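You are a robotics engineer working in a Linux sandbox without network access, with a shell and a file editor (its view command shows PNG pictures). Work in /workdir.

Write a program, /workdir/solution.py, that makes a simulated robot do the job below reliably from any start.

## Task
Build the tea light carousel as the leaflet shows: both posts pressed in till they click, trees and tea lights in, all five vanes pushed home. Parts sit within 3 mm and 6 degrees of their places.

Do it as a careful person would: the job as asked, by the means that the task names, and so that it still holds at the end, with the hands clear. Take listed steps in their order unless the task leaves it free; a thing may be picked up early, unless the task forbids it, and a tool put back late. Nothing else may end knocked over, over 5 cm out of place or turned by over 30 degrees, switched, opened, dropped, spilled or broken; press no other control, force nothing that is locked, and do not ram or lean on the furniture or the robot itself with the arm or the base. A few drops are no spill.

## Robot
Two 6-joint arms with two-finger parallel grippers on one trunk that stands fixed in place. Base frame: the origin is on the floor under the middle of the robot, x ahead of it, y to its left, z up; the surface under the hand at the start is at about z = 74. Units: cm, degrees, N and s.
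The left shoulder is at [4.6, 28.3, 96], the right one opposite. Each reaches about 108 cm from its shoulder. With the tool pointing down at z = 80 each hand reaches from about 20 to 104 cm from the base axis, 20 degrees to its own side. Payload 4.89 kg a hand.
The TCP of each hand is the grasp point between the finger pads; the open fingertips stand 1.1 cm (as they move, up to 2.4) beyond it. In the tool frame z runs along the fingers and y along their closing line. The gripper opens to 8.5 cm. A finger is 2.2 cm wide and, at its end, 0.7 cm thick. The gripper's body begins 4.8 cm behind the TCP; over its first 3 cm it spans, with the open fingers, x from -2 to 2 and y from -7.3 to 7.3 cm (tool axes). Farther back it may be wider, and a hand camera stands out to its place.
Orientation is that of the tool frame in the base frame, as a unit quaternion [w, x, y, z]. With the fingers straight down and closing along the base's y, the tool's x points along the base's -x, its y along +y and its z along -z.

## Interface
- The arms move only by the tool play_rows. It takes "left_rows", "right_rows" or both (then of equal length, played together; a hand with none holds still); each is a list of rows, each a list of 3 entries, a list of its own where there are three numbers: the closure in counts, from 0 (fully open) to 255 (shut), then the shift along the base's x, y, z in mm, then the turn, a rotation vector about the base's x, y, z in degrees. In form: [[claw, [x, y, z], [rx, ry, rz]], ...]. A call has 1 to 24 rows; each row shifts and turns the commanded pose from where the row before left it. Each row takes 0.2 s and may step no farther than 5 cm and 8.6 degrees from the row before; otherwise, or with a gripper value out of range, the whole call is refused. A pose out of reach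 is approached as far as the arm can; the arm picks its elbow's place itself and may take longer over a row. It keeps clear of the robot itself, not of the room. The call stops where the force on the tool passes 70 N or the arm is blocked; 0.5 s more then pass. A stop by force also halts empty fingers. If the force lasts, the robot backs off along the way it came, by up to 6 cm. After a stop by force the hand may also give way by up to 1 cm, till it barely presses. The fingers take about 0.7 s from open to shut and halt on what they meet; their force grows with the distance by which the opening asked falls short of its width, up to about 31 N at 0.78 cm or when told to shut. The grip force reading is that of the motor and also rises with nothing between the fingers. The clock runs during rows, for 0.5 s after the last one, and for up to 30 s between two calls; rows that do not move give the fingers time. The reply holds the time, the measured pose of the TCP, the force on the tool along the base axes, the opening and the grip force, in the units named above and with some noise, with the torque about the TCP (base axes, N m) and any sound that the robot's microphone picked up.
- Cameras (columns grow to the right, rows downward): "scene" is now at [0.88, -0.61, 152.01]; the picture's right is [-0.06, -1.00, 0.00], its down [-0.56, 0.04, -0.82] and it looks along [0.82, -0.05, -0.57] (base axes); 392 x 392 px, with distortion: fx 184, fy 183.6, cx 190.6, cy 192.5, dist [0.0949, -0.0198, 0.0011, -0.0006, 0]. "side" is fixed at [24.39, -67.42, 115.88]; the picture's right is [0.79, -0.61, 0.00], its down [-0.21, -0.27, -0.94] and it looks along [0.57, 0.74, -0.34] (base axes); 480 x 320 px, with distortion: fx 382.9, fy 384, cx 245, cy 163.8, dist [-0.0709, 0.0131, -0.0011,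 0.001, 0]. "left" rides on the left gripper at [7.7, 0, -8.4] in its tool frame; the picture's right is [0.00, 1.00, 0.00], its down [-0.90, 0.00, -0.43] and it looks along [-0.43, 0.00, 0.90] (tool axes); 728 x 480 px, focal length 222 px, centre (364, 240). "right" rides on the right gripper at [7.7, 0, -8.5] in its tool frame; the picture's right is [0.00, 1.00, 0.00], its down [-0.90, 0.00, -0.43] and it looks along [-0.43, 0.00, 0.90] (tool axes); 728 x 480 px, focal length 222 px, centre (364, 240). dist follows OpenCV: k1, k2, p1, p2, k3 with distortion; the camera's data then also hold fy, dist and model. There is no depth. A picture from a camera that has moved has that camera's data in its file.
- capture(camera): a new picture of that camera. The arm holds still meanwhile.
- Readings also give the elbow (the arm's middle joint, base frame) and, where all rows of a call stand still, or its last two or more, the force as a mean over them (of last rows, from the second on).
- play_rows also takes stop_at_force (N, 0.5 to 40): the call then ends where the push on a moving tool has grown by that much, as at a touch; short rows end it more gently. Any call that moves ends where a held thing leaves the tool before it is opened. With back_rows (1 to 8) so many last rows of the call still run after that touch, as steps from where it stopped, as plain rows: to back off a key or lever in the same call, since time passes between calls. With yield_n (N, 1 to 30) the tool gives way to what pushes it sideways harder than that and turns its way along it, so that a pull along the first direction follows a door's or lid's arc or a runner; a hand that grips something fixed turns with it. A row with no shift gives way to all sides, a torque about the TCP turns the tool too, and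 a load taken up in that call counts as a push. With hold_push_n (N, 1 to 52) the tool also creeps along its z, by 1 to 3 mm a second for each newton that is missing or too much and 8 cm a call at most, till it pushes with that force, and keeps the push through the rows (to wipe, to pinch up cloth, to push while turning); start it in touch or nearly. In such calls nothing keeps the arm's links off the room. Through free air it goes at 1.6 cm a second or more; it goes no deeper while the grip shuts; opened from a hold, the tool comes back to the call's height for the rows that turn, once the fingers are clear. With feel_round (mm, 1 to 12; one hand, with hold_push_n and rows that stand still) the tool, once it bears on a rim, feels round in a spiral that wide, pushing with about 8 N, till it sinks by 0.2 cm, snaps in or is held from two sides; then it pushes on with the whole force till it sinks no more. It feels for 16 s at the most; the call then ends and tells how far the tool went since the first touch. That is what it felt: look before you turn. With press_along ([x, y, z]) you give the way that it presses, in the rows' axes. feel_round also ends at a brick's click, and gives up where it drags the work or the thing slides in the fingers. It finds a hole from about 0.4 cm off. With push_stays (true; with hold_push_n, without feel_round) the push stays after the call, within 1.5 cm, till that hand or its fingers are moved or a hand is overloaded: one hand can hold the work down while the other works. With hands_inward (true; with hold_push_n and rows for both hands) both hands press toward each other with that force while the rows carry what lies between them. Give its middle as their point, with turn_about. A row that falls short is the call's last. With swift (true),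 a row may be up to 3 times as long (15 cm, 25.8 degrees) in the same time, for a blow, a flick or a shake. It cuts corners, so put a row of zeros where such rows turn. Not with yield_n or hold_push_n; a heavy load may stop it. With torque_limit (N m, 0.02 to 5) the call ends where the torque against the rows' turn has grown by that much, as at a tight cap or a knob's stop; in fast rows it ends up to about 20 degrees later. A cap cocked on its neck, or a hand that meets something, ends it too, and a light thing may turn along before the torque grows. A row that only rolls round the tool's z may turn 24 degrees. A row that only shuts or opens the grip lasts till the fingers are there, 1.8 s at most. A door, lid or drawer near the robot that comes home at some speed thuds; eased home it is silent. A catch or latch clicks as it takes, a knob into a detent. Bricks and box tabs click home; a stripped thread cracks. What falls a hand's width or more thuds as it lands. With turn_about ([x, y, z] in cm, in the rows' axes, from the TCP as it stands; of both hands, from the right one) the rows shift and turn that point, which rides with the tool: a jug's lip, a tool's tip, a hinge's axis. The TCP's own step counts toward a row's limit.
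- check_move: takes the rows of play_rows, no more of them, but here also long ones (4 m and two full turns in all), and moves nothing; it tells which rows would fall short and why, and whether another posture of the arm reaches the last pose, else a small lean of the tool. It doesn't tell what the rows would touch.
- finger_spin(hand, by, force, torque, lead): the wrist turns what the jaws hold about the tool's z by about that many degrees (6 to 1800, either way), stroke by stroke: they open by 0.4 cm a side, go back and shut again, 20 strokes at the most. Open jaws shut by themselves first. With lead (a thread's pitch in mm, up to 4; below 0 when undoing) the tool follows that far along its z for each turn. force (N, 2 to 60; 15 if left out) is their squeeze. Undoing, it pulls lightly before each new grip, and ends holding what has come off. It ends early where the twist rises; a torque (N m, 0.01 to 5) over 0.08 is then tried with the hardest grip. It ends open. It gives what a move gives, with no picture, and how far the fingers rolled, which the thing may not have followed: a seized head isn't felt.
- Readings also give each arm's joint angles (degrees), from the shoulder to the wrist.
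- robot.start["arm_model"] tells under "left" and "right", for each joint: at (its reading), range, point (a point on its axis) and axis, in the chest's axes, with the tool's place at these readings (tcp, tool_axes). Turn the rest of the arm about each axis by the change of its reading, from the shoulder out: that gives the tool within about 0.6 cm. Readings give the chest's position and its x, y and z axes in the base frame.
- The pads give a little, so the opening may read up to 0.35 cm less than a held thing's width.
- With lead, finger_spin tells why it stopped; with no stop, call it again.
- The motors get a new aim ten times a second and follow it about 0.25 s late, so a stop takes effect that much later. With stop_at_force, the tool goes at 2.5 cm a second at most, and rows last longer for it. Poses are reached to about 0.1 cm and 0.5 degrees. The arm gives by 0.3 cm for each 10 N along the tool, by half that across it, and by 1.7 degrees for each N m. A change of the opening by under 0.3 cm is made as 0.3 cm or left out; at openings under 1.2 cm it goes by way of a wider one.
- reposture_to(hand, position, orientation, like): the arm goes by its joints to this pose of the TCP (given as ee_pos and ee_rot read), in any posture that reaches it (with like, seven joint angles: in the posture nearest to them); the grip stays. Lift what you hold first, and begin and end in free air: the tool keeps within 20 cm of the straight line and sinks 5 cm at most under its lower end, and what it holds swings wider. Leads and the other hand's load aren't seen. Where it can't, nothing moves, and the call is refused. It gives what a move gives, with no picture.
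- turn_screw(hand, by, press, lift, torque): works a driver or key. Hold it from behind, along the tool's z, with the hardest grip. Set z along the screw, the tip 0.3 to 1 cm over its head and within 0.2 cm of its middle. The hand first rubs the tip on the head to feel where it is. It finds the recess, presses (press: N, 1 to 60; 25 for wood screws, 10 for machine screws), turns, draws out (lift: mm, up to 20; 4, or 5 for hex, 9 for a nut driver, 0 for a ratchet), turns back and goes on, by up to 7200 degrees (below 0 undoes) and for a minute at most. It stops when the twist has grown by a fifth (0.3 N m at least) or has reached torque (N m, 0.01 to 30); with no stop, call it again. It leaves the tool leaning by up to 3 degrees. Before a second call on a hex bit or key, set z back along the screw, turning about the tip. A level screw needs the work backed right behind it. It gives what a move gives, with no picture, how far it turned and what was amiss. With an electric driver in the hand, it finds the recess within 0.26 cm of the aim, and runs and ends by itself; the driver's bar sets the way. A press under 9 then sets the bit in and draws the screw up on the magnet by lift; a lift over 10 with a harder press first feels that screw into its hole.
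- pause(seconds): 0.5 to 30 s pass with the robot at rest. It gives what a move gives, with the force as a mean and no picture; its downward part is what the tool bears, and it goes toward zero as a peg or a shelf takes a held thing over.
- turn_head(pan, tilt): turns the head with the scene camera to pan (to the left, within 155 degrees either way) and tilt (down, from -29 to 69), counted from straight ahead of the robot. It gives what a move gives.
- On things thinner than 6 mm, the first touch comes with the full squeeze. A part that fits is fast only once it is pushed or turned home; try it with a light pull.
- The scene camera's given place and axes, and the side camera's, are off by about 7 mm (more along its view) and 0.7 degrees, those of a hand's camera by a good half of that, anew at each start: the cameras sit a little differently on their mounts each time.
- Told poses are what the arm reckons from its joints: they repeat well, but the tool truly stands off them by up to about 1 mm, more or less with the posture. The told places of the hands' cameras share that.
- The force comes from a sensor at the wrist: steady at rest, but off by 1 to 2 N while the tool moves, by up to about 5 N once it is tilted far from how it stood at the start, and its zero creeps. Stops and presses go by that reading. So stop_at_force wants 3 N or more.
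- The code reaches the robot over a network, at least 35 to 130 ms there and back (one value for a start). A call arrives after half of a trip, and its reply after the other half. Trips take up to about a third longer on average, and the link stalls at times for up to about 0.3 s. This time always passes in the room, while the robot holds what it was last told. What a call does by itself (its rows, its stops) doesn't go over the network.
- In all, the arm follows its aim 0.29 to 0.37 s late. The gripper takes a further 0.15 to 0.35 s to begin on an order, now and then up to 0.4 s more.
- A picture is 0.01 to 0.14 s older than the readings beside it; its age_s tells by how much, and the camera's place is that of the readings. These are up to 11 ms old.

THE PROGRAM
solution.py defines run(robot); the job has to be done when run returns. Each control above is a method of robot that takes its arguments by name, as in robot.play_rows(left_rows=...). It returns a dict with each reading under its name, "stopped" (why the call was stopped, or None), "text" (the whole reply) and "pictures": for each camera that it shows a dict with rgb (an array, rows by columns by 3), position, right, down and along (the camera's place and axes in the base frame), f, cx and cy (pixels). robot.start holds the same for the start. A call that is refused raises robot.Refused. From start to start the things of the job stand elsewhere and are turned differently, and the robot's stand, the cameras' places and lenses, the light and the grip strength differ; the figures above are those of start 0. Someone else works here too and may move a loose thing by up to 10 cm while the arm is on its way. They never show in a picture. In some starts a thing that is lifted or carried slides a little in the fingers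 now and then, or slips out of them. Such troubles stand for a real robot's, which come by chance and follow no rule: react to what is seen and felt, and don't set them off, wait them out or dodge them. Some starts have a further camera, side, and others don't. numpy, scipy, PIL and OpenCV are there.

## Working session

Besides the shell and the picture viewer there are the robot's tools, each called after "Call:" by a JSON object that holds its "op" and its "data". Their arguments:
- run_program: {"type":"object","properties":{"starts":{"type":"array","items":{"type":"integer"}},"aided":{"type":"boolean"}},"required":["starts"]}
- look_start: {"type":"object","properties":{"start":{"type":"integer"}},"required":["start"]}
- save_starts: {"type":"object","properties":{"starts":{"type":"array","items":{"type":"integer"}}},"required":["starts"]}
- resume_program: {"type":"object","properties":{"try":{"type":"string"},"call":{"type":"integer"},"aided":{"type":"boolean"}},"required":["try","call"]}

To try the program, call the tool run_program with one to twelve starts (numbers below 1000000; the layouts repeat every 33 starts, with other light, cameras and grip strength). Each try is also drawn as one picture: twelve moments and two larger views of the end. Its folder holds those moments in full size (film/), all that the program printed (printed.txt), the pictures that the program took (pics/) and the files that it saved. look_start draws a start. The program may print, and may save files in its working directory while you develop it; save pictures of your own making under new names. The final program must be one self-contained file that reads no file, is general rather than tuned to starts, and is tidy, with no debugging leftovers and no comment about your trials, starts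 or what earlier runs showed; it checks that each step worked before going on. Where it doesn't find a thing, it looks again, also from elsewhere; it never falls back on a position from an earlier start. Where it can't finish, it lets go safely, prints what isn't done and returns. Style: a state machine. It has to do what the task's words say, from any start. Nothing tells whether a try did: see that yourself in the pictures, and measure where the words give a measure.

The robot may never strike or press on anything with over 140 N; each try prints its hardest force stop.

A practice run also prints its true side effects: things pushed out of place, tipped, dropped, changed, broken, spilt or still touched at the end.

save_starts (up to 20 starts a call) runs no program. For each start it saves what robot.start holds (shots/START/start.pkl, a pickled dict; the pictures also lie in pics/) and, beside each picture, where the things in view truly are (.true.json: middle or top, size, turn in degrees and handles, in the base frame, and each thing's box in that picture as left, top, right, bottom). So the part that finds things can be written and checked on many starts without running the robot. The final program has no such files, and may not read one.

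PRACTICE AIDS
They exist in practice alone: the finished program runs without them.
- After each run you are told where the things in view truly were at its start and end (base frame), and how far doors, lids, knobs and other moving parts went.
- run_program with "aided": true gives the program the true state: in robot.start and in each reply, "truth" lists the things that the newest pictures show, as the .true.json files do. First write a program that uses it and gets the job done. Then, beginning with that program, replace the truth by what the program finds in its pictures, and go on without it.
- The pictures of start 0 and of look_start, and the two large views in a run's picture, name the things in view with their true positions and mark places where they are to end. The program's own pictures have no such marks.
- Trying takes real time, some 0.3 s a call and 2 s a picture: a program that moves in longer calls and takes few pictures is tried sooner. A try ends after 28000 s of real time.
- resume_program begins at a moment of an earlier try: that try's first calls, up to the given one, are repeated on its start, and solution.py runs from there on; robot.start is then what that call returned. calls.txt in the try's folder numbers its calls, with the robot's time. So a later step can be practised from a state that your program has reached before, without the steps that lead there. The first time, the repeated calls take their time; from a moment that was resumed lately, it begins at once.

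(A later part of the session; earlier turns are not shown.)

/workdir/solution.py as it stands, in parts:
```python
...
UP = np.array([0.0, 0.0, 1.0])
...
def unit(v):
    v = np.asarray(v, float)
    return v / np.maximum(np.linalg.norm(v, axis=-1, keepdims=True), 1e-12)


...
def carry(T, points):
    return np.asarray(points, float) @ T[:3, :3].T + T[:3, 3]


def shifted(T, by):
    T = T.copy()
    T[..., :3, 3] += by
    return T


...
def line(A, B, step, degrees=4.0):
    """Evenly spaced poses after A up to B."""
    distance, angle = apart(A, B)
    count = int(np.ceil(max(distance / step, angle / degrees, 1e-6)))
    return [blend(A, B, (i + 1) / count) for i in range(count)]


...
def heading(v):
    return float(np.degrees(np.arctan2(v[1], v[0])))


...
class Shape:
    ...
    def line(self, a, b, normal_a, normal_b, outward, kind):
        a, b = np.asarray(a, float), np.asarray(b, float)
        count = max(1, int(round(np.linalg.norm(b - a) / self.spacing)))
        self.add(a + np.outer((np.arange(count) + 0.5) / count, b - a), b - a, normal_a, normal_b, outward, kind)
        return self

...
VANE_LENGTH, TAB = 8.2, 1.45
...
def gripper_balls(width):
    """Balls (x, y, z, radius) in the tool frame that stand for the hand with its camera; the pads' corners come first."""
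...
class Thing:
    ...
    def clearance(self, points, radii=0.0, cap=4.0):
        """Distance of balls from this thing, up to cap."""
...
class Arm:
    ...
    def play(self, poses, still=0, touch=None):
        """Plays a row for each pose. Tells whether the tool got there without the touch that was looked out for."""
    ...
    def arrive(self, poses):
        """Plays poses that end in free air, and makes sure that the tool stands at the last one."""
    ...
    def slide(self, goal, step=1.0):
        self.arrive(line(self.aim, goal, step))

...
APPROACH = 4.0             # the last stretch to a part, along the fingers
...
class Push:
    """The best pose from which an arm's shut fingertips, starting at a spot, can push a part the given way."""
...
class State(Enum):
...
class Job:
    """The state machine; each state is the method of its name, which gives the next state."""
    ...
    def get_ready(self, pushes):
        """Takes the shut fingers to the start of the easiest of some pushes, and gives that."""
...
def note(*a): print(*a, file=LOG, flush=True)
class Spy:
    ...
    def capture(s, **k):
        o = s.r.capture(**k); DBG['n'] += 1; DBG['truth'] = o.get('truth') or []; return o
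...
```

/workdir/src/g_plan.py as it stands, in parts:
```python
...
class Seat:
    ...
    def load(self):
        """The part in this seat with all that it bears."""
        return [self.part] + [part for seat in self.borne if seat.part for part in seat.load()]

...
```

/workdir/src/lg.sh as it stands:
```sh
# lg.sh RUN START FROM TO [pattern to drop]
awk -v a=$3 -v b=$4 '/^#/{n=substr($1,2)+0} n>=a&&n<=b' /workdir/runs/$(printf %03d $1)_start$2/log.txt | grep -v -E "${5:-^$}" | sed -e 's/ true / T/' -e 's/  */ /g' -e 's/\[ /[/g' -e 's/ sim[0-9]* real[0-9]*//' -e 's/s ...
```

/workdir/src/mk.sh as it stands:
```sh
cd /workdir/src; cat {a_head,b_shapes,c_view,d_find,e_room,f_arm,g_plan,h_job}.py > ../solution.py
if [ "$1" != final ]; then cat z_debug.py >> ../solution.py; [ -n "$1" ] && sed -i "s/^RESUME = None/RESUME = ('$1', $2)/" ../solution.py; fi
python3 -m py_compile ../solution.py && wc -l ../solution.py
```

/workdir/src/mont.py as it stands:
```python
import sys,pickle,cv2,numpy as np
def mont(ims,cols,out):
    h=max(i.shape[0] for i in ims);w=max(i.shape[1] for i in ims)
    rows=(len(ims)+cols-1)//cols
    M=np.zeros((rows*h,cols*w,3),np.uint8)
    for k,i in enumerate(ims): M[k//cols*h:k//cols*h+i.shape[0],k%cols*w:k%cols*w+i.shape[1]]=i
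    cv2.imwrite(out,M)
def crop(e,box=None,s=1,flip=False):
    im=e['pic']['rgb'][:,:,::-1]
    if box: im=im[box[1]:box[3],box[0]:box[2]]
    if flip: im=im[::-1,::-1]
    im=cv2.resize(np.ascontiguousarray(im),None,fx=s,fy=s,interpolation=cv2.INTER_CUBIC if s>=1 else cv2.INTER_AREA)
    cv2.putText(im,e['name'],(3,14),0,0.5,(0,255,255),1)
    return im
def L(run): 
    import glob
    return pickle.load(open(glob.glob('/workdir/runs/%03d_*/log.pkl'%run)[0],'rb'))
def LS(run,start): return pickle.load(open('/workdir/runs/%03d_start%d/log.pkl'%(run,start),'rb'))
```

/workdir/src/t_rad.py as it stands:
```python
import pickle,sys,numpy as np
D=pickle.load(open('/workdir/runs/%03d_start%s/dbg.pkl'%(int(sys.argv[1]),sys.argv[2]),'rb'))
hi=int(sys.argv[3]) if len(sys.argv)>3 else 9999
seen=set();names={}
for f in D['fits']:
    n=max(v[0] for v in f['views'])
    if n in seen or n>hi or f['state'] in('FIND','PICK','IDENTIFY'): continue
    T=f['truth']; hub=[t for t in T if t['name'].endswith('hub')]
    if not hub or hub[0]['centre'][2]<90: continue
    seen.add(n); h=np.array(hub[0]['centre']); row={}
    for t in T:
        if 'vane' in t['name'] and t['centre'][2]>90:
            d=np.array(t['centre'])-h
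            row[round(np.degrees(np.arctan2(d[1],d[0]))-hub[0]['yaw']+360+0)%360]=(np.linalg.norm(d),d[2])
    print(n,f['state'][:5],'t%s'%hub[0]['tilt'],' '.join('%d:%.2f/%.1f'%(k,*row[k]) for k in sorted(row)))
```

```bash
cd /workdir/src && python3 t_rad.py 36 23; echo; python3 t_rad.py 36 99
```

```text
366 ALIGN t0 
371 ALIGN t0 
376 ALIGN t1 
381 ALIGN t1 
386 ALIGN t1 
391 ALIGN t1 
396 ALIGN t1 
401 ALIGN t1 
406 ALIGN t1 
434 ALIGN t1 
443 CHECK t0 
449 AIM t0 
462 ALIGN t0 1:7.71/-0.1
472 ALIGN t1 1:8.02/-0.1
480 ALIGN t2 1:7.71/-0.1
487 ALIGN t1 1:7.80/-0.1
494 ALIGN t1 1:7.71/-0.1
501 ALIGN t1 2:7.71/-0.2
509 ALIGN t2 1:7.80/-0.1
516 ALIGN t2 1:7.71/-0.2
541 CHECK t4 359:5.48/-0.5
545 AIM t4 359:5.48/-0.5
559 ALIGN t4 73:7.73/-0.4 358:5.40/-0.6
585 CHECK t5 73:5.45/-0.4 359:5.45/-0.6
590 AIM t5 73:5.45/-0.4 359:5.45/-0.6
603 ALIGN t5 73:5.45/-0.4 146:7.66/0.2 359:5.45/-0.6
630 CHECK t5 70:5.45/-0.7 143:5.32/-0.2 358:5.50/-0.5
635 AIM t5 70:5.45/-0.7 143:5.32/-0.2 358:5.50/-0.5
648 ALIGN t5 70:5.45/-0.7 143:5.32/-0.2 217:7.69/0.7 358:5.50/-0.5
675 CHECK t4 0:5.37/-0.4 71:5.41/-0.6 144:5.41/-0.3 215:5.38/0.1
679 AIM t4 0:5.37/-0.4 71:5.41/-0.6 144:5.41/-0.3 215:5.38/0.1
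693 ALIGN t4 0:5.37/-0.4 71:5.41/-0.6 144:5.41/-0.3 215:5.38/0.1 288:7.69/0.4
721 CHECK t0 70:5.50/-0.3 142:5.49/-0.2 215:5.41/-0.2 288:5.41/-0.2 359:5.49/-0.2
771 INSPE t1 71:5.37/-0.1 142:5.70/-0.3 215:5.45/-0.3 287:5.42/-0.2 359:5.38/-0.1
782 INSPE t1 71:5.37/-0.1 142:5.70/-0.3 215:5.45/-0.3 287:5.42/-0.2 359:5.38/-0.1
790 INSPE t1 71:5.37/-0.1 142:5.70/-0.3 215:5.45/-0.3 287:5.42/-0.2 359:5.38/-0.1
775 INSPE t1 71:5.37/-0.1 142:5.70/-0.3 215:5.45/-0.3 287:5.42/-0.2 359:5.38/-0.1
795 INSPE t1 71:5.37/-0.1 142:5.70/-0.3 215:5.45/-0.3 287:5.42/-0.2 359:5.38/-0.1

349 ALIGN t1 
358 CHECK t0 
362 AIM t0 
375 ALIGN t0 72:7.94/-0.1
406 CHECK t4 72:5.43/-0.5
410 AIM t4 72:5.43/-0.5
423 ALIGN t4 72:5.43/-0.5 144:7.74/-0.2
454 CHECK t5 71:5.38/-0.7 144:5.33/-0.3
459 AIM t5 71:5.38/-0.7 144:5.33/-0.3
472 ALIGN t5 70:5.42/-0.7 144:5.26/-0.4 217:7.81/0.5
500 CHECK t5 71:5.42/-0.4 143:5.38/-0.6 216:5.35/-0.2
504 AIM t5 71:5.42/-0.4 143:5.38/-0.6 216:5.35/-0.2
517 ALIGN t5 71:5.42/-0.4 143:5.38/-0.6 216:5.35/-0.2 289:7.78/0.5
546 CHECK t3 70:5.44/-0.3 143:5.34/-0.5 215:5.39/-0.3 287:5.47/0.0
550 AIM t3 70:5.44/-0.3 143:5.34/-0.5 215:5.39/-0.3 287:5.47/0.0
563 ALIGN t3 0:7.74/0.1 70:5.44/-0.3 143:5.34/-0.5 215:5.39/-0.3 287:5.39/0.0
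571 ALIGN t5 71:5.51/-0.1 144:5.42/-0.5 216:5.43/-0.5 287:5.34/0.0 359:7.85/0.2
599 CHECK t2 1:5.38/0.0 71:5.57/-0.4 143:5.57/-0.5 215:5.52/-0.3 287:5.41/-0.2
646 INSPE t1 71:5.70/-0.1 143:5.41/-0.1 215:5.52/-0.3 287:5.41/-0.3 359:5.45/-0.2
650 INSPE t1 71:5.70/-0.1 143:5.41/-0.1 215:5.52/-0.3 287:5.41/-0.3 359:5.45/-0.2
655 INSPE t1 71:5.70/-0.1 143:5.41/-0.1 215:5.52/-0.3 287:5.41/-0.3 359:5.45/-0.2
659 INSPE t1 71:5.70/-0.1 143:5.41/-0.1 215:5.52/-0.3 287:5.41/-0.3 359:5.45/-0.2
674 INSPE t1 72:5.70/-0.1 144:5.41/-0.1 216:5.61/-0.3 287:5.42/-0.3 359:5.35/-0.2
682 INSPE t1 72:5.70/-0.1 144:5.41/-0.1 216:5.61/-0.3 287:5.42/-0.3 359:5.35/-0.2
686 INSPE t1 72:5.70/-0.1 144:5.41/-0.1 216:5.61/-0.3 287:5.42/-0.3 359:5.35/-0.2
678 INSPE t1 72:5.70/-0.1 144:5.41/-0.1 216:5.61/-0.3 287:5.42/-0.3 359:5.35/-0.2
690 INSPE t1 72:5.70/-0.1 144:5.41/-0.1 216:5.61/-0.3 287:5.42/-0.3 359:5.35/-0.2
694 INSPE t1 72:5.70/-0.1 144:5.41/-0.1 216:5.61/-0.3 287:5.42/-0.3 359:5.35/-0.2
725 INSPE t1 72:5.70/-0.1 144:5.41/-0.1 216:5.61/-0.3 287:5.42/-0.3 359:5.35/-0.2
729 INSPE t1 72:5.70/-0.1 144:5.41/-0.1 216:5.61/-0.3 287:5.42/-0.3 359:5.35/-0.2
733 INSPE t1 72:5.70/-0.1 144:5.41/-0.1 216:5.61/-0.3 287:5.42/-0.3 359:5.35/-0.2
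737 INSPE t1 72:5.70/-0.1 144:5.41/-0.1 216:5.61/-0.3 287:5.42/-0.3 359:5.35/-0.2
741 INSPE t1 72:5.70/-0.1 144:5.41/-0.1 216:5.61/-0.3 287:5.42/-0.3 359:5.35/-0.2
```

```bash
cd /workdir/src && bash lg.sh 36 99 599 646 '^ f' 100 | cut -c1-90 | sed 's/ w 0.0//' | head -60; python3 - <<'E'
import pickle
D=pickle.load(open('/workdir/runs/036_start99/dbg.pkl','rb'))
print(sorted(D['snaps']))
print([t for t in D['fits'][-1]['truth'] if 'vane' in t['name'] or 'hub' in t['name']][:2])
E
```

```text
#599 CHOOSE  plan right vane [88.62 -1.73 93.74] -> [84.8 -0.25 93.6 ] cost 0.9 pitch 6
#599 PUSH_HOME  #600 r 2 [88.35, -10.4, 96.1] [-1.07, 1.02, -2.06] 
 #601 r 17 [71.62, -3.13, 93.62] [-0.02, 0.65, -0.96] 
 #602 r 6 [72.95, -2.73, 93.66] [-0.16, -0.6, -1.25] 
 #603 r 3 [73.05, -2.65, 93.68] [0.12, -0.1, -1.56] 
 #604 r 3 [73.24, -2.69, 93.69] [0.42, -0.21, -1.92] 
 #605 r 3 [73.33, -2.59, 93.66] [0.3, 0.22, -1.46] 
 #606 r 3 [73.48, -2.54, 93.65] [-0.77, 0.04, -0.46] 
 #607 r 3 [73.61, -2.54, 93.66] [-2.12, -0.43, -0.22] 
 #608 r 4 [73.13, -2.71, 93.7] [0.3, 0.3, -1.6] 
 #609 r 10 [71.6, -3.12, 97.61] [0.4, -0.56, -1.91] 
#609 CHOOSE  plan right vane [88.62 -1.73 93.74] -> [84.8 -0.25 93.6 ] cost 0.9 pitch 6
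#609 PUSH_HOME  #610 r 2 [71.6, -3.12, 97.61] [0.92, -0.6, -2.21] 
 #611 r 10 [82.51, -12.22, 95.13] [0.21, 0.32, -1.13] 
 #612 r 6 [82.53, -10.83, 94.96] [-0.4, -0.2, -1.27] 
 #613 r 3 [82.52, -10.75, 94.95] [-0.19, -0.2, -1.42] 
 #614 r 3 [82.56, -10.55, 94.84] [-0.3, 0.0, -1.41] 
 #615 r 3 [82.58, -10.4, 94.85] [-0.64, -0.2, -1.14] 
 #616 r 3 [82.61, -10.26, 94.84] [-0.61, -1.54, -1.47] 
 #617 r 5 [82.64, -10.83, 94.89] [-0.7, 0.1, -1.3] 
 #618 r 9 [82.55, -12.22, 99.0] [0.06, 0.12, -1.39] 
#618 CHOOSE  plan right vane [88.62 -1.73 93.74] -> [84.8 -0.25 93.6 ] cost 0.9 pitch 6
#618 PUSH_HOME  #619 r 2 [82.56, -12.22, 99.0] [0.38, 0.21, -1.5] 
 #620 r 15 [76.28, 10.16, 92.28] [-0.04, 0.74, -1.22] 
 #621 r 6 [77.01, 9.07, 92.44] [-0.47, 0.33, -2.54] 
 #622 r 3 [77.09, 8.97, 92.54] [-0.62, 0.3, -2.23] 
 #623 r 3 [77.18, 8.86, 92.53] [-0.31, 0.27, -1.96] 
 #624 r 3 [77.27, 8.74, 92.54] [-0.2, 0.74, -1.62] 
 #625 r 3 [77.34, 8.63, 92.53] [-0.71, 0.6, -1.86] 
 #626 r 3 [77.42, 8.51, 92.62] [-0.13, 0.51, -2.01] 
 #627 r 3 [77.51, 8.34, 92.61] [-0.49, 0.59, -1.68] 
 #628 r 3 [77.57, 8.22, 92.65] [-1.07, 0.89, -1.38] 
 #629 r 3 [77.65, 8.14, 92.63] [-1.5, 0.87, -1.52] 
 #630 r 3 [77.69, 8.06, 92.65] [-2.65, 1.84, -1.71] 
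 #631 r 5 [77.36, 8.49, 92.61] [0.0, -0.5, -2.1] 
 #632 r 10 [76.23, 10.09, 96.39] [-0.28, 0.26, -1.66] 
#632 CHOOSE  plan right vane [88.62 -1.73 93.74] -> [84.8 -0.25 93.6 ] cost 0.9 pitch 6
#632 PUSH_HOME  #633 r 18 [44.05, -43.91, 104.06] [-0.51, -0.31, -0.88] w 8.46 
 #634 l 2 [43.95, 43.95, 103.95] [-0.07, 0.68, -1.11] 
 #635 l 19 [90.69, 10.21, 93.18] [-0.08, 0.34, 0.08] 
 #636 l 5 [90.1, 9.4, 93.28] [0.16, 0.55, -0.4] 
 #637 l 3 [89.98, 9.32, 93.28] [0.5, 0.4, -0.19] 
 #638 l 3 [89.91, 9.18, 93.29] [-0.02, 0.84, -0.27] 
 #639 l 3 [89.85, 9.08, 93.29] [0.57, 1.87, -0.36] 
 #640 l 5 [90.16, 9.52, 93.21] [0.1, 0.2, -0.2] 
 #641 l 8 [90.73, 10.16, 97.12] [0.01, 0.64, -0.08] 
#641 CHOOSE  plan left vane [88.62 -1.73 93.74] -> [84.8 -0.25 93.6 ] cost 0.9 pitch 6
#641 INSPECT  f189 best base+3 v[644, 646] s0.79 [83.79 0.05 76.33] t0.1 y-0 d[-0.09 0.14 
 f190 best turntable+2 v[644, 646] s0.82 [83.75 0.08 78.56] t0.7 y-87 d[-0.07 0. 0.06] r1.
 f191 settle tree v[644, 646] s0.86 [83.6 2.95 80.56] t0.2 y-82 d[0. -0.02 -0. ] r5.0 T[83
 f192 settle tree v[644, 646] s0.85 [83.96 -2.77 80.42] t0.5 y-90 d[0.01 0.05 -0.11] r3.6 
 f193 settle light v[644, 646] s0.73 [76.78 0.16 77.59] t14.8 y3 d[0.06 0.02 -0.37] r16.6 
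 f194 fit light v[644, 646] s0.70 [76.91 -0.06 77.92] t0.1 y-0 d[0.02 -0.15 0. ] r0.0 T[76
 f195 settle light v[644, 646] s0.77 [89.76 -0.38 78.18] t5.1 y2 d[-0.96 -0.38 0.25] r7.1 
 f196 fit light v[644, 646] s0.78 [90.78 0.02 77.95] t0.1 y-0 d[0.08 0. 0. ] r0.0 T[90.7 -
 f197 best base+3 v[648, 650] s0.68 [83.78 0.04 76.41] t0.1 y-1 d[-0.02 -0.01 0.08] r0.4 T
 f198 best hub+5 v[648, 650] s0.72 [83.62 -0.17 93.39] t1.6 y-164 d[0.12 -0.47 -0.02] r7.6
 f199 best hub v[648, 650] s0.52 [83.66 -0.21 93.37] t2.6 y-164 d[0.04 -0.03 -0.02] r1.7 T
 f200 settle vane v[648, 650] s0.81 [78.35 -1.61 93.07] t28.6 y-165 d[-0.13 0. -0.11] r2.2
 f201 settle vane v[648, 650] s0.86 [83.4 -5.52 93.09] t30.4 y-93 d[0. 0.02 0.15] r1.3 T[8
[63, 95, 126, 152, 179, 205, 240, 270, 297, 331, 358, 406, 454, 500, 546, 599, 609, 618, 632, 641, 659, 670, 719, 766, 791, 816, 841, 866]
[{'name': 'carousel hub', 'centre': [83.7, -0.2, 93.4], 'size': [5.1, 5.2, 2.0], 'yaw': -20.0, 'tilt': 1, 'foot_top_z': [92.3, 94.5]}, {'name': 'carousel vane', 'centre': [78.3, -1.7, 93.1], 'size': [8.2, 3.6, 0.3], 'yaw': -166.0, 'tilt': 29, 'foot_top_z': [91.7, 94.4]}]
```

```bash
cd /workdir/src && cat > x6.py <<'E'

# ---- experiment
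def tr(j, tag):
    T = j.robot.r.capture(camera='scene').get('truth') or []
    hub = [t for t in T if t['name'].endswith('hub')][0]; h = np.array(hub['centre']); row = {}
    for t in T:
        if 'vane' in t['name'] and t['centre'][2] > 90:
            d = np.array(t['centre']) - h
            row[int(round((heading(d) - hub['yaw']) / 72)) % 5] = (np.linalg.norm(d), d[2])
    note('X', tag, h, 'y%d t%d' % (hub['yaw'], hub['tilt']), ' '.join('%.2f/%.1f' % row[k] for k in sorted(row)), j.arm.force)
E
cat > x7.py <<'E'
def push_home(self):
    push = self.get_ready([Push(arm, seat, carry(seat.part.pose, (VANE_LENGTH + 3, 0, 0)) - 1.4 * UP, -3 * seat.way_out)
                           for seat in self.seats if not seat.home for arm in self.arms])
    arm, seat, balls = self.arm, push.seat, gripper_balls(0)
    goal = shifted(push.tool, -4.5 * seat.way_out)
    poses = line(arm.aim, goal, 0.1)
    gaps = np.array([seat.part.clearance(carry(pose, balls[:, :3]), balls[:, 3]).min() for pose in poses])
    arm.slide(poses[np.argmax(gaps < 0.45)], 0.4)
    tr(self, 'start b%d tool %s' % (seat.bearing, push.tool[:3, 1:3].T.ravel()))
    way, rest = unit((goal - arm.aim)[:3, 3]), arm.force
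    for pose in line(arm.aim, goal, 0.15):
        arm.play([pose], still=2); tr(self, 'step')
        if (rest - arm.force) @ way > 1.2: break
    for pose in line(arm.aim, shifted(arm.aim, 0.6 * seat.way_out), 0.15):
        arm.play([pose], still=2); tr(self, 'back')
    arm.arrive(line(arm.aim, push.tool, 0.5) + line(push.tool, shifted(push.tool, APPROACH * UP), 1.0))
    tr(self, 'done')
    seat.home, seat.part.pose = True, seat.rest
    return State.CHOOSE if not all(s.home for s in self.seats) else State.DONE
Job.push_home = push_home
E
bash mk.sh 036_start99 599 && cat x6.py x7.py >> ../solution.py; ls ../runs | tail -3
```

```text
2157 ../solution.py
036_start23
036_start5
036_start99
```

Call:
{"op": "resume_program", "data": {"try": "036_start99", "call": 599, "aided": true}}

```text
start 99: the program ran to its end; ended at 1340 s after 113 calls; force stops 0; side effects: none; picture: runs/037_start99/film.png
truly, at the start (base frame, cm): carousel turntable middle [73.7, 25.9, 76.5], turned 100.0 degrees; wooden tree middle [78.0, 34.0, 77.5], turned 178.0 degrees; beeswax tea light middle [68.4, -19.0, 75.7], turned -90.0 degrees; wooden tree middle [82.0, 16.9, 77.5], turned 5.0 degrees; beeswax tea light middle [75.2, -38.1, 75.4], turned 61.0 degrees; carousel bridge middle [64.9, -6.7, 75.4], turned -107.0 degrees; carousel spindle middle [90.4, 26.0, 82.4], turned -90.0 degrees; carousel hub middle [79.6, -14.5, 75.9], turned -176.0 degrees; carousel vane middle [89.7, -17.5, 75.7], turned 0.0 degrees; carousel vane middle [89.7, -24.5, 75.7], turned 0.0 degrees; carousel vane middle [89.7, -31.5, 75.7], turned 0.0 degrees; carousel vane middle [78.7, -24.5, 75.7], turned 0.0 degrees; carousel vane middle [78.7, -31.5, 75.7], turned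 0.0 degrees; carousel post middle [90.4, 33.0, 81.7], turned -90.0 degrees; carousel post middle [90.4, 19.0, 81.7], turned -90.0 degrees
truly, at the end (base frame, cm): carousel turntable middle [83.8, 0.1, 78.6], turned 93.0 degrees; wooden tree middle [84.0, -2.8, 80.5], turned 145.0 degrees; beeswax tea light middle [90.7, -0.1, 77.7], turned -79.0 degrees; wooden tree middle [83.7, 2.9, 80.5], turned -4.0 degrees; beeswax tea light middle [76.8, 0.0, 77.7], turned 101.0 degrees; carousel bridge middle [83.8, 0.0, 88.4], turned -90.0 degrees; carousel spindle middle [83.8, 0.1, 86.2], turned -135.0 degrees; carousel hub middle [83.8, 0.0, 93.4], turned -18.0 degrees; carousel vane middle [78.6, -1.6, 93.2], turned -164.0 degrees; carousel vane middle [88.9, -1.7, 93.2], turned -20.0 degrees; carousel vane middle [80.7, 4.4, 93.2], turned 125.0 degrees; carousel vane middle [87.2, 4.5, 93.2], turned 52.0 degrees; carousel vane middle [83.7, -5.4, 93.2], turned -91.0 degrees; carousel post middle [83.9, 7.2, 82.4], turned -109.0 degrees; carousel post middle [83.8, -7.2, 82.4], turned -103.0 degrees; carousel base middle [83.8, 0.0, 76.4], turned -90.0 degrees
calls 661 sim 1339 real 1654
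```

```bash
cd /workdir/src && ls ../runs | tail -2 && grep '^X' ../runs/037_start99/log.txt | sed 's/  */ /g' | cut -c3-130
```

```text
036_start99
037_start99
start b-168 tool [ 1. 0. 0. 0. 0. -1.] [83.6 0.3 93.4] y-19 t2 5.38/0.0 5.57/-0.4 5.57/-0.5 5.52/-0.3 5.41/-0.2 [-0.03 0.21 -1.3
step [83.8 0.1 93.4] y-20 t1 5.35/-0.2 5.63/-0.2 5.56/-0.3 5.52/-0.3 5.40/-0.1 [-0.06 -0.31 -1.76]
step [83.9 0.1 93.4] y-19 t1 5.35/-0.2 5.63/-0.2 5.64/-0.3 5.52/-0.3 5.40/-0.1 [ 0.03 -0.72 -0.93]
step [84. 0.1 93.4] y-19 t1 5.35/-0.2 5.56/-0.2 5.64/-0.3 5.52/-0.3 5.40/-0.1 [-0.09 -0.58 -0.88]
step [84. 0.2 93.4] y-19 t1 5.44/-0.1 5.63/-0.2 5.58/-0.3 5.42/-0.3 5.40/-0.1 [-0.29 0.2 -0.87]
step [84.2 0.3 93.4] y-19 t1 5.35/-0.1 5.63/-0.2 5.56/-0.3 5.52/-0.3 5.50/-0.1 [-2.4 -0.01 -1.01]
back [84. 0.3 93.4] y-19 t1 5.45/-0.2 5.63/-0.3 5.56/-0.3 5.44/-0.2 5.50/-0.1 [ 0.11 0.74 -1.39]
back [84. 0.3 93.4] y-18 t1 5.35/-0.2 5.57/-0.4 5.61/-0.3 5.54/-0.1 5.50/-0.1 [ 0.87 0.64 -1.34]
back [84. 0.3 93.4] y-18 t1 5.45/-0.2 5.57/-0.4 5.61/-0.3 5.54/-0.1 5.50/-0.1 [ 0.69 0.02 -1.46]
back [84. 0.3 93.4] y-18 t1 5.45/-0.2 5.57/-0.4 5.61/-0.3 5.54/-0.1 5.50/-0.1 [ 0.62 -0.05 -2.06]
done [84. 0.3 93.4] y-18 t1 5.45/-0.2 5.57/-0.4 5.61/-0.3 5.54/-0.1 5.50/-0.1 [ 0.24 0.63 -1.28]
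start b-94 tool [ 0.97 0.17 0.17 0.17 0. -0.98] [84. 0.3 93.4] y-18 t1 5.45/-0.2 5.57/-0.4 5.61/-0.3 5.54/-0.1 5.50/-0.1 [ 0.38 
step [84. 0.3 93.4] y-18 t1 5.45/-0.2 5.57/-0.4 5.61/-0.3 5.54/-0.1 5.50/-0.1 [ 0.04 -0.21 -1.06]
step [84. 0.3 93.4] y-18 t1 5.45/-0.2 5.57/-0.4 5.61/-0.3 5.54/-0.1 5.50/-0.1 [-0.05 -0.42 -1.62]
step [84. 0.3 93.4] y-18 t1 5.42/-0.3 5.57/-0.3 5.61/-0.3 5.54/-0.1 5.41/-0.2 [-0.65 -0.89 -1.52]
step [84. 0.3 93.4] y-19 t1 5.42/-0.3 5.71/-0.3 5.64/-0.3 5.41/-0.1 5.30/-0.2 [-0.32 -1.35 -1.29]
step [84.1 0.4 93.4] y-19 t1 5.36/-0.3 5.63/-0.3 5.63/-0.2 5.48/-0.1 5.31/-0.1 [-0.47 -2.96 -0.9 ]
back [84. 0.4 93.4] y-19 t1 5.45/-0.3 5.70/-0.4 5.63/-0.2 5.41/-0.1 5.40/-0.2 [-0.31 -1.7 -1.06]
back [84. 0.3 93.4] y-19 t1 5.42/-0.3 5.70/-0.4 5.64/-0.3 5.41/-0.1 5.40/-0.2 [-0.28 -0.11 -1.43]
back [84. 0.3 93.4] y-19 t1 5.45/-0.2 5.70/-0.4 5.64/-0.3 5.41/-0.1 5.40/-0.1 [ 0.04 0.38 -1.58]
back [84. 0.3 93.4] y-19 t1 5.45/-0.2 5.70/-0.4 5.64/-0.3 5.41/-0.1 5.40/-0.1 [ 0.29 0.76 -1.56]
back [84. 0.3 93.4] y-19 t1 5.45/-0.2 5.70/-0.4 5.64/-0.3 5.41/-0.1 5.40/-0.1 [ 0.09 0.63 -1.85]
done [84. 0.3 93.4] y-19 t1 5.45/-0.2 5.70/-0.4 5.64/-0.3 5.41/-0.1 5.40/-0.1 [-0.23 -0.66 -1.47]
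start b123 tool [ 0.71 0.61 0.34 0.3 0.17 -0.94] [84. 0.3 93.4] y-19 t1 5.45/-0.2 5.70/-0.4 5.64/-0.3 5.41/-0.1 5.40/-0.1 [-0.61
step [84. 0.3 93.4] y-19 t1 5.45/-0.2 5.70/-0.4 5.64/-0.3 5.41/-0.1 5.40/-0.1 [-0.32 -0.01 -1.33]
step [84. 0.3 93.4] y-19 t1 5.45/-0.2 5.70/-0.4 5.64/-0.3 5.41/-0.1 5.40/-0.1 [-0.41 0.25 -1.55]
step [84. 0.3 93.4] y-19 t1 5.45/-0.2 5.70/-0.4 5.64/-0.3 5.41/-0.1 5.40/-0.1 [-0.14 0.91 -1.53]
step [84. 0.3 93.4] y-19 t1 5.45/-0.2 5.70/-0.4 5.56/-0.3 5.41/-0.1 5.40/-0.1 [-0.23 0.4 -1.27]
step [84. 0.1 93.4] y-19 t1 5.35/-0.2 5.63/-0.3 5.56/-0.3 5.54/-0.2 5.41/-0.2 [-0.64 0.64 -1.34]
step [84. 0. 93.4] y-18 t1 5.42/-0.3 5.71/-0.3 5.55/-0.2 5.44/-0.1 5.40/-0.2 [-0.35 0.4 -1.52]
step [84. -0.1 93.4] y-18 t1 5.48/-0.3 5.71/-0.3 5.47/-0.2 5.44/-0.2 5.30/-0.2 [-0.43 0.58 -1.83]
step [84.1 -0.2 93.4] y-18 t1 5.38/-0.2 5.65/-0.3 5.47/-0.2 5.44/-0.2 5.30/-0.2 [-1.11 -0.13 -1.36]
step [84.1 -0.2 93.4] y-18 t1 5.38/-0.2 5.65/-0.3 5.39/-0.2 5.44/-0.2 5.40/-0.2 [-1.69 0.39 -0.81]
step [84.2 -0.3 93.4] y-18 t1 5.38/-0.2 5.65/-0.3 5.39/-0.2 5.44/-0.2 5.30/-0.2 [-2.7 1.35 -0.68]
back [84.1 -0.2 93.4] y-18 t1 5.51/-0.2 5.63/-0.3 5.30/-0.2 5.47/-0.2 5.40/-0.2 [-2.26 0.89 -0.74]
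back [84.1 -0.2 93.4] y-18 t2 5.38/-0.3 5.65/-0.3 5.38/-0.1 5.44/-0.1 5.31/-0.3 [-0.75 -0.35 -1.25]
back [84.1 -0.2 93.4] y-18 t2 5.38/-0.3 5.65/-0.3 5.38/-0.1 5.44/-0.1 5.31/-0.3 [-0.55 0.2 -1.79]
back [84.1 -0.2 93.4] y-18 t2 5.38/-0.3 5.65/-0.3 5.38/-0.1 5.44/-0.1 5.31/-0.3 [-0.24 0.31 -1.4 ]
back [84.1 -0.2 93.4] y-18 t2 5.38/-0.3 5.65/-0.3 5.38/-0.1 5.44/-0.1 5.31/-0.3 [-0.33 0.38 -1.51]
done [84.1 -0.2 93.4] y-18 t2 5.38/-0.3 5.65/-0.3 5.38/-0.1 5.44/-0.1 5.31/-0.3 [-0.28 0.57 -1.51]
start b56 tool [ 0.5 0.87 0. 0.3 -0.17 -0.94] [84.1 -0.2 93.4] y-18 t2 5.38/-0.3 5.65/-0.3 5.38/-0.1 5.44/-0.1 5.31/-0.3 [ 0.3 0
step [84.1 -0.2 93.4] y-18 t2 5.38/-0.3 5.65/-0.3 5.38/-0.1 5.44/-0.1 5.31/-0.3 [ 0.03 0.35 -0.14]
step [83.9 -0.2 93.4] y-18 t1 5.38/-0.3 5.70/-0.2 5.33/-0.1 5.44/-0.2 5.31/-0.3 [ 0.2 -0.09 -0.01]
step [83.8 -0.2 93.4] y-18 t1 5.42/-0.3 5.56/-0.2 5.38/-0.1 5.44/-0.2 5.41/-0.3 [0.29 0.24 0.03]
step [83.6 -0.3 93.4] y-18 t1 5.42/-0.3 5.63/-0.2 5.33/-0.1 5.42/-0.2 5.41/-0.3 [1.15 1.69 0.37]
back [83.7 -0.2 93.4] y-18 t1 5.41/-0.2 5.56/-0.2 5.38/-0.1 5.45/-0.3 5.41/-0.3 [0.55 0.49 0.13]
back [83.7 -0.1 93.4] y-18 t1 5.41/-0.2 5.56/-0.2 5.39/-0.2 5.45/-0.3 5.41/-0.3 [ 0.21 0.43 -0.53]
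back [83.7 0. 93.4] y-18 t0 5.41/-0.2 5.64/-0.2 5.39/-0.2 5.45/-0.3 5.40/-0.2 [-0.04 0.64 -0.39]
back [83.8 0. 93.4] y-18 t0 5.38/-0.2 5.64/-0.2 5.39/-0.2 5.44/-0.2 5.40/-0.2 [-0.07 0.31 -0.11]
back [83.8 0. 93.4] y-18 t0 5.38/-0.2 5.64/-0.2 5.39/-0.2 5.44/-0.2 5.40/-0.2 [-0.14 -0.02 -0.27]
done [83.8 0. 93.4] y-18 t0 5.38/-0.2 5.64/-0.2 5.39/-0.2 5.44/-0.2 5.40/-0.2 [ 0.15 0.27 -0.49]
```

```bash
cd /workdir/src && bash lg.sh 36 23 0 9999 | grep -E '!!!|plan' | cut -c1-110 | awk '/MISS/{printf "miss "; next}{print}' | sed -n 7,14p; bash lg.sh 36 23 340 443 '^ #[0-9]+ [lr] [567] ' 135 | grep -v MISS | cut -c1-135 | head -70
```

```text
#187 CHOOSE  plan right light [91.76 -27.5 75.91] -> [81.96 9.81 76.96] cost 1.1 pitch 30
#214 CHOOSE  plan left post [95.27 29.42 81.46] -> [88.9 17.37 75.66] cost 0.0 pitch 45
#250 CHOOSE  plan left post [95.09 43.2 81.73] -> [89.05 2.79 75.74] cost 0.0 pitch 45
#280 CHOOSE  plan left bridge [72.91 10.05 75.44] -> [88.82 10.03 87.8 ] cost 1.3 pitch 30
miss #311 CHOOSE  plan left spindle [95.05 36.33 84.1 ] -> [88.81 9.98 78.67] cost 0.1 pitch 55
miss #348 CHOOSE  plan left hub [79.37 -6.06 75.98] -> [88.81 10.05 92.29] cost 0.4 pitch 30
miss miss miss miss miss miss miss miss  !!! SETBACK in INSERT 1
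#414 RELEASE  !!! SETBACK in RELEASE 2
#341 RELEASE #344 CHECK  f131 best base+3 v[346, 348] s0.81 [88.87 9.96 76.32] t0.4 y1 d[0.16 0.06 -0.05] r0.1 T[88.9 10. 76.4] t0 y-90
 f132 settle spindle v[346, 348] s0.75 [88.83 10.02 86.09] t0.4 y-6 d[-0.09 -0. -0.04] r6.7 T[88.9 10. 86.2] t0 y-107.0
#348 CHOOSE  plan left hub [79.37 -6.06 75.98] -> [88.81 10.05 92.29] cost 0.4 pitch 30
#348 AIM  f133 best base+3 v[350, 352] s0.64 [88.7 9.95 76.53] t0.5 y0 d[-0.17 -0.01 0.21] r0.5 T[88.9 10. 76.4] t0 y-90.0
 f134 best spindle v[350, 352] s0.65 [88.72 9.87 86.3 ] t0.5 y-7 d[0.06 -0.14 -0. ] r0.9 T[88.9 10. 86.2] t0 y-107.0
#352 FIND  f135 settle hub v[355, 357] s0.88 [79.26 -6.1 75.88] t0.4 y61 d[-0.11 -0.04 -0.1 ] r5.3 T[79.3 -6.1 75.9] t0 y-84.0
#357 PICK  f136 fit hub v[359] s0.90 [79.31 -6.08 75.84] t0.3 y61 d[0.04 0.02 -0.04] r0.3 T[79.3 -6.1 75.9] t0 y-84.0
 f137 fit hub v[355, 357, 359] s0.88 [79.28 -6.09 75.87] t0.3 y61 d[0.01 0.01 -0.01] r0.2 T[79.3 -6.1 75.9] t0 y-84.0
 f138 fit hub v[363] s0.83 [79.31 -6.09 78.33] t0.2 y61 d[0.09 -0.04 -0.01] r0.2 T[79.3 -6. 78.4] t0 y-84.0
#363 TRANSPORT #364 ALIGN  f139 fit hub v[366] s0.61 [88.69 9.77 95.73] t0.3 y77 d[0.03 -0.01 -0.01] r0.2 T[88.7 9.8 95.8] t0 y-68.0
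 target [88.22 9.94 96.41] way [0. -0.01 1. ]
#366 INSERT  #367 l 5 [88.28, 9.91, 96.66] [-0.53, -0.52, -0.17] w 5.15 
 #368 l 15 [88.27, 9.91, 96.26] [-0.8, -0.5, 1.2] w 5.15 STOP7
 #369 l 5 [88.29, 9.9, 97.39] [-0.6, -0.17, -0.73] w 5.15 
#369 ALIGN  f140 fit hub v[371] s0.61 [88.63 9.74 95.76] t0.3 y77 d[0.02 -0. -0.01] r0.1 T[88.6 9.8 95.8] t0 y-68.0
 target [88.2 9.94 96.42] way [0. -0.01 1. ]
#371 INSERT  #372 l 5 [88.31, 9.89, 96.65] [-0.42, -0.33, 0.15] w 5.15 
 #373 l 15 [88.33, 9.91, 96.26] [-0.5, -0.1, 1.7] w 5.15 STOP7
 #374 l 5 [88.31, 9.9, 97.43] [-0.66, -0.49, -1.21] w 5.15 
#374 ALIGN  f141 fit hub v[376] s0.61 [88.65 9.89 95.78] t0.7 y77 d[0. 0. -0.] r0.0 T[88.6 9.9 95.9] t1 y-68.0
 target [88.2 9.95 96.42] way [0. -0.01 1. ]
#376 INSERT  #377 l 5 [88.12, 10.02, 96.66] [-0.56, -0.37, -0.05] w 5.15 
 #378 l 15 [88.1, 10.03, 96.27] [-0.4, -0.5, 1.3] w 5.15 STOP7
 #379 l 5 [88.12, 10.01, 97.38] [-0.45, -0.52, -0.46] w 5.15 
#379 ALIGN  f142 fit hub v[381] s0.61 [88.65 9.76 95.73] t0.7 y77 d[0. -0. -0.] r0.0 T[88.6 9.8 95.8] t1 y-68.0
 target [88.2 9.95 96.42] way [0. -0.01 1. ]
#381 INSERT  #382 l 5 [88.2, 9.99, 96.67] [-0.57, -0.49, -0.17] w 5.15 
 #383 l 15 [88.21, 9.99, 96.27] [-0.9, -0.5, 1.3] w 5.15 STOP7
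 #384 l 5 [88.21, 10.01, 97.38] [-0.6, -0.29, -0.92] w 5.15 
#384 ALIGN  f143 fit hub v[386] s0.61 [88.64 9.84 95.76] t0.7 y77 d[0. -0. 0.] r0.0 T[88.6 9.9 95.8] t1 y-68.0
 target [88.2 9.95 96.42] way [0. -0.01 1. ]
#386 INSERT  #387 l 5 [88.21, 9.82, 96.61] [-0.58, -0.19, -0.2] w 5.15 
 #388 l 15 [88.19, 9.82, 96.27] [-0.5, 0.0, 1.4] w 5.15 STOP6
 #389 l 5 [88.2, 9.82, 97.34] [-0.7, -0.32, -0.96] w 5.15 
#389 ALIGN  f144 fit hub v[391] s0.61 [88.66 9.77 95.79] t0.6 y77 d[-0. -0. 0.] r0.1 T[88.6 9.8 95.9] t1 y-68.0
 target [88.2 9.95 96.42] way [0. -0.01 1. ]
#391 INSERT  #392 l 5 [88.4, 9.92, 96.67] [-0.82, -0.35, -0.2] w 5.15 
 #393 l 15 [88.41, 9.93, 96.25] [-0.8, -0.6, 1.4] w 5.15 STOP7
 #394 l 5 [88.39, 9.91, 97.34] [-0.29, -0.2, -1.19] w 5.15 
#394 ALIGN  f145 fit hub v[396] s0.61 [88.67 9.77 95.8 ] t0.6 y77 d[-0. 0. 0.] r0.0 T[88.6 9.8 95.9] t1 y-68.0
 target [88.2 9.94 96.42] way [0. -0.01 1. ]
#396 INSERT  #397 l 5 [88.04, 9.99, 96.69] [-0.59, -0.08, -0.18] w 5.15 
 #398 l 15 [88.03, 9.97, 96.24] [-0.7, -0.8, 1.2] w 5.15 STOP7
 #399 l 5 [88.01, 9.99, 97.41] [-0.77, -0.45, -0.78] w 5.15 
#399 ALIGN  f146 fit hub v[401] s0.61 [88.65 9.82 95.79] t0.6 y77 d[0. -0. -0.] r0.0 T[88.6 9.9 95.9] t1 y-68.0
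 target [88.2 9.95 96.42] way [0. -0.01 1. ]
#401 INSERT  #402 l 5 [88.27, 10.14, 96.69] [-0.76, -0.5, 0.05] w 5.15 
 #403 l 15 [88.28, 10.12, 96.27] [-0.4, -0.3, 1.5] w 5.15 STOP7
 #404 l 5 [88.27, 10.12, 97.38] [-0.85, -0.31, -0.78] w 5.15 
#404 ALIGN  f147 fit hub v[406] s0.61 [88.59 9.75 95.72] t0.4 y77 d[0. -0. -0.] r0.0 T[88.6 9.8 95.8] t1 y-68.0
 target [88.2 9.95 96.42] way [0. -0.01 1. ]
#406 INSERT  #407 l 5 [88.19, 9.73, 96.68] [-0.51, -0.58, 0.06] w 5.15 
 #408 l 15 [88.18, 9.73, 96.25] [-0.9, -0.6, 1.2] w 5.15 STOP7
 #409 l 5 [88.19, 9.71, 97.41] [-0.38, -0.69, -0.94] w 5.15 
 !!! SETBACK in INSERT 1
#409 RECOVER #409 TRANSPORT #410 ALIGN  f148 fit hub v[412] s0.89 [72.32 0.99 76.89] t0.3 y66 d[-0.01 0.01 0.01] r0.0 T[72.3 1. 77. ] t
 target [71.92 1.17 77.49] way [0. 0. 1.]
#412 INSERT  #413 l 5 [71.9, 1.15, 77.76] [-0.91, -0.38, -0.43] w 5.15 
 #414 l 6 [71.93, 1.14, 77.46] [-0.9, -0.7, 0.8] w 5.15 STOP6
#414 RELEASE  !!! SETBACK in RELEASE 2
#417 CHOOSE  plan left hub [72.42 0.89 75.85] -> [88.73 9.82 92.5 ] cost 0.5 pitch 30
#417 AIM  f149 best base+3 v[419, 421] s0.78 [88.82 9.89 76.32] t0.5 y1 d[0.12 -0.06 -0.21] r0.5 T[88.9 10. 76.4] t0 y-90.0
 f150 best spindle v[419, 421] s0.67 [88.83 9.93 86.1 ] t0.4 y-6 d[-0. 0.13 0.01] r0.8 T[88.9 10. 86.2] t0 y-107.0
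#421 FIND  f151 settle hub v[423, 425] s0.87 [72.23 0.92 75.87] t0.3 y67 d[-0.19 0.04 0.02] r1.0 T[72.3 0.9 75.9] t0 y-79.0
#425 PICK  f152 fit hub v[427] s0.89 [72.28 0.95 75.82] t0.3 y66 d[0.05 0.03 -0.05] r0.5 T[72.3 0.9 75.9] t0 y-79.0
 f153 fit hub v[423, 425, 427] s0.87 [72.24 0.94 75.86] t0.3 y67 d[0.01 0.02 -0.01] r0.3 T[72.3 0.9 75.9] t0 y-79.0
 f154 fit hub v[431] s0.89 [72.25 0.84 78.38] t0.4 y66 d[0.12 -0.03 0.03] r0.3 T[72.3 0.9 78.4] t0 y-79.0
#431 TRANSPORT #432 ALIGN  f155 fit hub v[434] s0.57 [88.77 9.93 95.55] t1.2 y77 d[0.02 0. 0.03] r1.0 T[88.8 9.9 95.6] t1 y-68.0
 target [88.31 10.13 96.14] way [0. 0.01 1. ]
#434 INSERT  #435 l 5 [88.34, 10.1, 96.37] [-0.25, -0.75, -0.15] w 5.15 
```

```bash
cd /workdir/src && cat rep.py t_tilt.py dev.py | head -120
```

```text
exec(open('/workdir/src/dev.py').read())
def folder(run,start): return '/workdir/runs/%03d_start%d'%(run,start)
_D={}
def dbg(run,start):
    if (run,start) not in _D: _D[run,start]=pickle.load(open(folder(run,start)+'/dbg.pkl','rb'))
    return _D[run,start]
def mkview(run,start,t):
    n,hand,tool,mount,width,f,centre,cast=t
    fs=glob.glob(folder(run,start)+'/v%03d.png'%n)
    v=View.__new__(View); v.eye=Eye(); v.eye.mount=mount; v.eye.cast=cast; v.tool,v.width,v.f,v.centre=tool,width,f,centre
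    v.rgb=cv2.imread(fs[0])[:,:,::-1].astype(np.float32); v.n=n; return v
def getfit(run,start,i):
    f=dict(dbg(run,start)['fits'][i]); f['V']=[mkview(run,start,t) for t in f['views']]
    f['O']=[Thing(*o) for o in f['others']]; f['shape']=Group([Thing(*m) for m in f['members']]); return f
def tile(ims,cols):
    while len(ims)%cols: ims.append(ims[0]*0)
    return np.vstack([np.hstack(ims[i:i+cols]) for i in range(0,len(ims),cols)])
def show(run,start,ids,out='/workdir/v/o.png',size=(420,340),cols=3,scale=None):
    ims=[]
    for i in ids:
        f=getfit(run,start,i)
        for v in f['V']: ims.append(overlay(v,[(f['shape'],f['pose'])],scale=scale,size=size,name='f%d v%d'%(i,v.n)))
    cv2.imwrite(out,tile(ims,min(cols,len(ims))))
if __name__=='__main__' and len(sys.argv)>3 and sys.argv[0].endswith('rep.py'): show(int(sys.argv[1]),int(sys.argv[2]),list(map(int,sys.argv[3:])))
exec(open('/workdir/src/rep.py').read())
np.set_printoptions(suppress=True,precision=2,linewidth=200)
for run in (32,33):
    D=dbg(run,33)
    for i,f0 in enumerate(D['fits']):
        if f0['state']!='AIM' or f0['members'][0][0]!='hub' or (len(f0['members'])==1 and i>3): continue
        f=getfit(run,33,i); T=[t for t in f['truth'] if 'hub' in t['name']][0]
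        vanes=[Thing('vane',f['pose']@m[1]) for m in f['members'][1:]]
        p,s=fit(SHAPES['hub'],f['pose'],f['V'],leeway(0.3,5.0),WIDE[2:],f['O']+vanes)
        out='r%d f%d n%d true t%s | group t%.1f dir%.0f | alone t%.1f dir%.0f s%.2f z%.2f |'%(run,i,len(vanes),T['tilt'],Thing('hub',f['pose']).tilt,heading(f['pose'][:3,2]),Thing('hub',p).tilt,heading(p[:3,2]),s,p[2,3])
        for v,m in zip(vanes,f['members'][1:]):
            q,s=fit(SHAPES['vane'],v.pose,f['V'],leeway(0.3,5.0),WIDE[2:],f['O']+[Thing('hub',p)]+[w for w in vanes if w is not v])
            rel=inverse(p@m[1])@q
            if s>0.6: out+=' [%s %s]'%(carry(rel,(4.1,0,0))-[4.1,0,0],turn_of(rel[:3,:3]).round(1))
        print(out)
import sys,pickle,glob,time,os
from scipy.optimize import least_squares
sys.path.insert(0,'/workdir/src')
from mont import L,mont
def build(*names):
    return ''.join(open('/workdir/src/%s.py'%n).read() for n in names)
exec(build(*[n for n in ('a_head','b_shapes','c_view','d_find','e_room','f_arm','g_plan','h_job') if os.path.exists('/workdir/src/%s.py'%n)]))
def overlay(view,items,scale=4,size=None,centre=None,name=''):
    """items: (shape,pose)"""
    P=[];K=[];W=[]
    for sh,T in items:
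        p,_,_,k=sh.seen_from(carry(inverse(T),view.pose[:3,3])); P.append(view.project(carry(T,p)));K.append(k);W.append(carry(T,p))
    P=np.vstack(P);K=np.hstack(K)
    ok=(P[:,0]>0)&(P[:,0]<728)&(P[:,1]>0)&(P[:,1]<480)
    if not ok.any(): ok[:]=True
    lo,hi=P[ok].min(0)-10,P[ok].max(0)+10
    c=(lo+hi)/2 if centre is None else np.array(centre)
    if size is None: size=(int((hi-lo)[0]*scale),int((hi-lo)[1]*scale))
    elif scale is None: scale=min(size[0]/(hi-lo)[0],size[1]/(hi-lo)[1])
    M=np.array([[scale,0,size[0]/2-scale*c[0]],[0,scale,size[1]/2-scale*c[1]]])
    im=cv2.warpAffine(np.ascontiguousarray(view.rgb[:,:,::-1].astype(np.uint8)),M,size,flags=cv2.INTER_CUBIC)
    vis=view.shows(np.vstack(W))
    for p,k,o in zip(P@M[:,:2].T+M[:,2],K,vis):
        if np.abs(p).max()<1e4: cv2.circle(im,(int(p[0]*16),int(p[1]*16)),14,[(255,0,255),(0,255,0),(0,255,255),(255,255,0)][k] if o else (128,128,128),-1,cv2.LINE_AA,4)
    cv2.putText(im,name,(3,14),0,0.5,(0,255,255),1)
    return im
def nudge(T,x): return frame(turn(x[3:6])@T[:3,:3],T[:3,3]+x[:3])
def shapefit(make,x0,views,sigmas=(4,3,2,1.5,1,0.7,0.7),prior=None,setup=None,verbose=True):
    """make(x)->list of (shape,pose); generic numeric fit by closest-edge distance"""
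    x=np.array(x0,float); prior=np.ones(len(x)) if prior is None else np.array(prior,float)
    for sg in sigmas:
        if setup: setup(x)
        items=make(x); tg=[]
        for vi,v in enumerate(views):
            for ii,(sh,T) in enumerate(items):
                m=Match(sh,T,v,2.5*sg)
                if m.count:
                    g,w,_,_=m.residuals(T,sg); tg.append((vi,ii,m.points,m.pixels+g[:,None]*m.across,m.across,np.sqrt(w)))
        def res(x):
            if setup: setup(x)
            items=make(x); out=[]
            for vi,ii,pts,px,n,w in tg:
                sh,T=items[ii]; v=views[vi]
                p,t,_,_=sh.seen_from_all(carry(inverse(T),v.pose[:3,3]))
                from scipy.spatial import cKDTree
                j=cKDTree(p).query(pts)[1]
                q=p[j]+t[j]*np.sum((pts-p[j])*t[j],1)[:,None]*0
                a=v.project(carry(T,q)); b=unit(v.project(carry(T,q+0.01*t[j]))-a); nn=b[:,::-1]*[1,-1]; nn*=np.sign(np.sum(nn*n,1))[:,None]
                out.append(w*np.sum((px-a)*nn,1))
            return np.hstack(out+[(x-x0)/prior*0.5])
        r=res(x); J=np.stack([(res(x+1e-4*e)-r)/1e-4 for e in np.eye(len(x))],1)
        bad=np.abs(J).max(1)>500; J[bad]=0
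        x=x-np.linalg.lstsq(J,r,rcond=None)[0]
        if verbose: print(sg,'rms %.3f'%np.sqrt(np.sum(r**2)/sum((t[5]**2).sum() for t in tg)),'inl %.2f'%np.mean(np.hstack([t[5]**2 for t in tg])))
    if setup: setup(x)
    return x
def _all(self,eye):
    c=self.contains; self.contains=lambda p:np.zeros(p.shape[:-1],bool); r=self.reach; self.reach=0.13
    o=self.seen_from(eye); del self.contains; self.reach=r; return o
Shape.seen_from_all=_all

np.set_printoptions(suppress=True,linewidth=200)

from mont import LS
def eye_with(m):
    e=Eye(); e.mount=m; return e
def views_of(log,eyes): return {e['name']:View(e['pic'],eyes[e['hand']],e['read'][e['hand']+'_width']) for e in log if 'hand' in e}
def views33(*runs):
    m,b=pickle.load(open('/workdir/runs/013_start33/cal.pkl','rb'))
    return views_of([e for r in runs for e in L(r)],{h:eye_with(m[h]) for h in HANDS})
BOARD={1:(0,0),3:(5,-5),6:(5,-5),9:(0,0),22:(0,0),23:(5,10),24:(5,-5)}
def load(s,run=25,cal=True):
    M=pickle.load(open('/workdir/v/mounts25.pkl','rb')); log=LS(run,s)
    eyes={h:eye_with(M[s,h] if cal else MOUNT.copy()) for h in HANDS}; V=views_of(log,eyes)
    for h in HANDS: eyes[h].balance([v for v in V.values() if v.eye is eyes[h]])
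    return eyes,V,list({(t['name'],tuple(t['centre'])):t for e in log for t in e['truth']}.values())
PAL=np.array([(120,190,240),(255,255,255),(0,0,255),(0,200,0),(0,255,255),(0,60,130),(200,100,30),(70,70,70),(0,0,0)],np.uint8)
```

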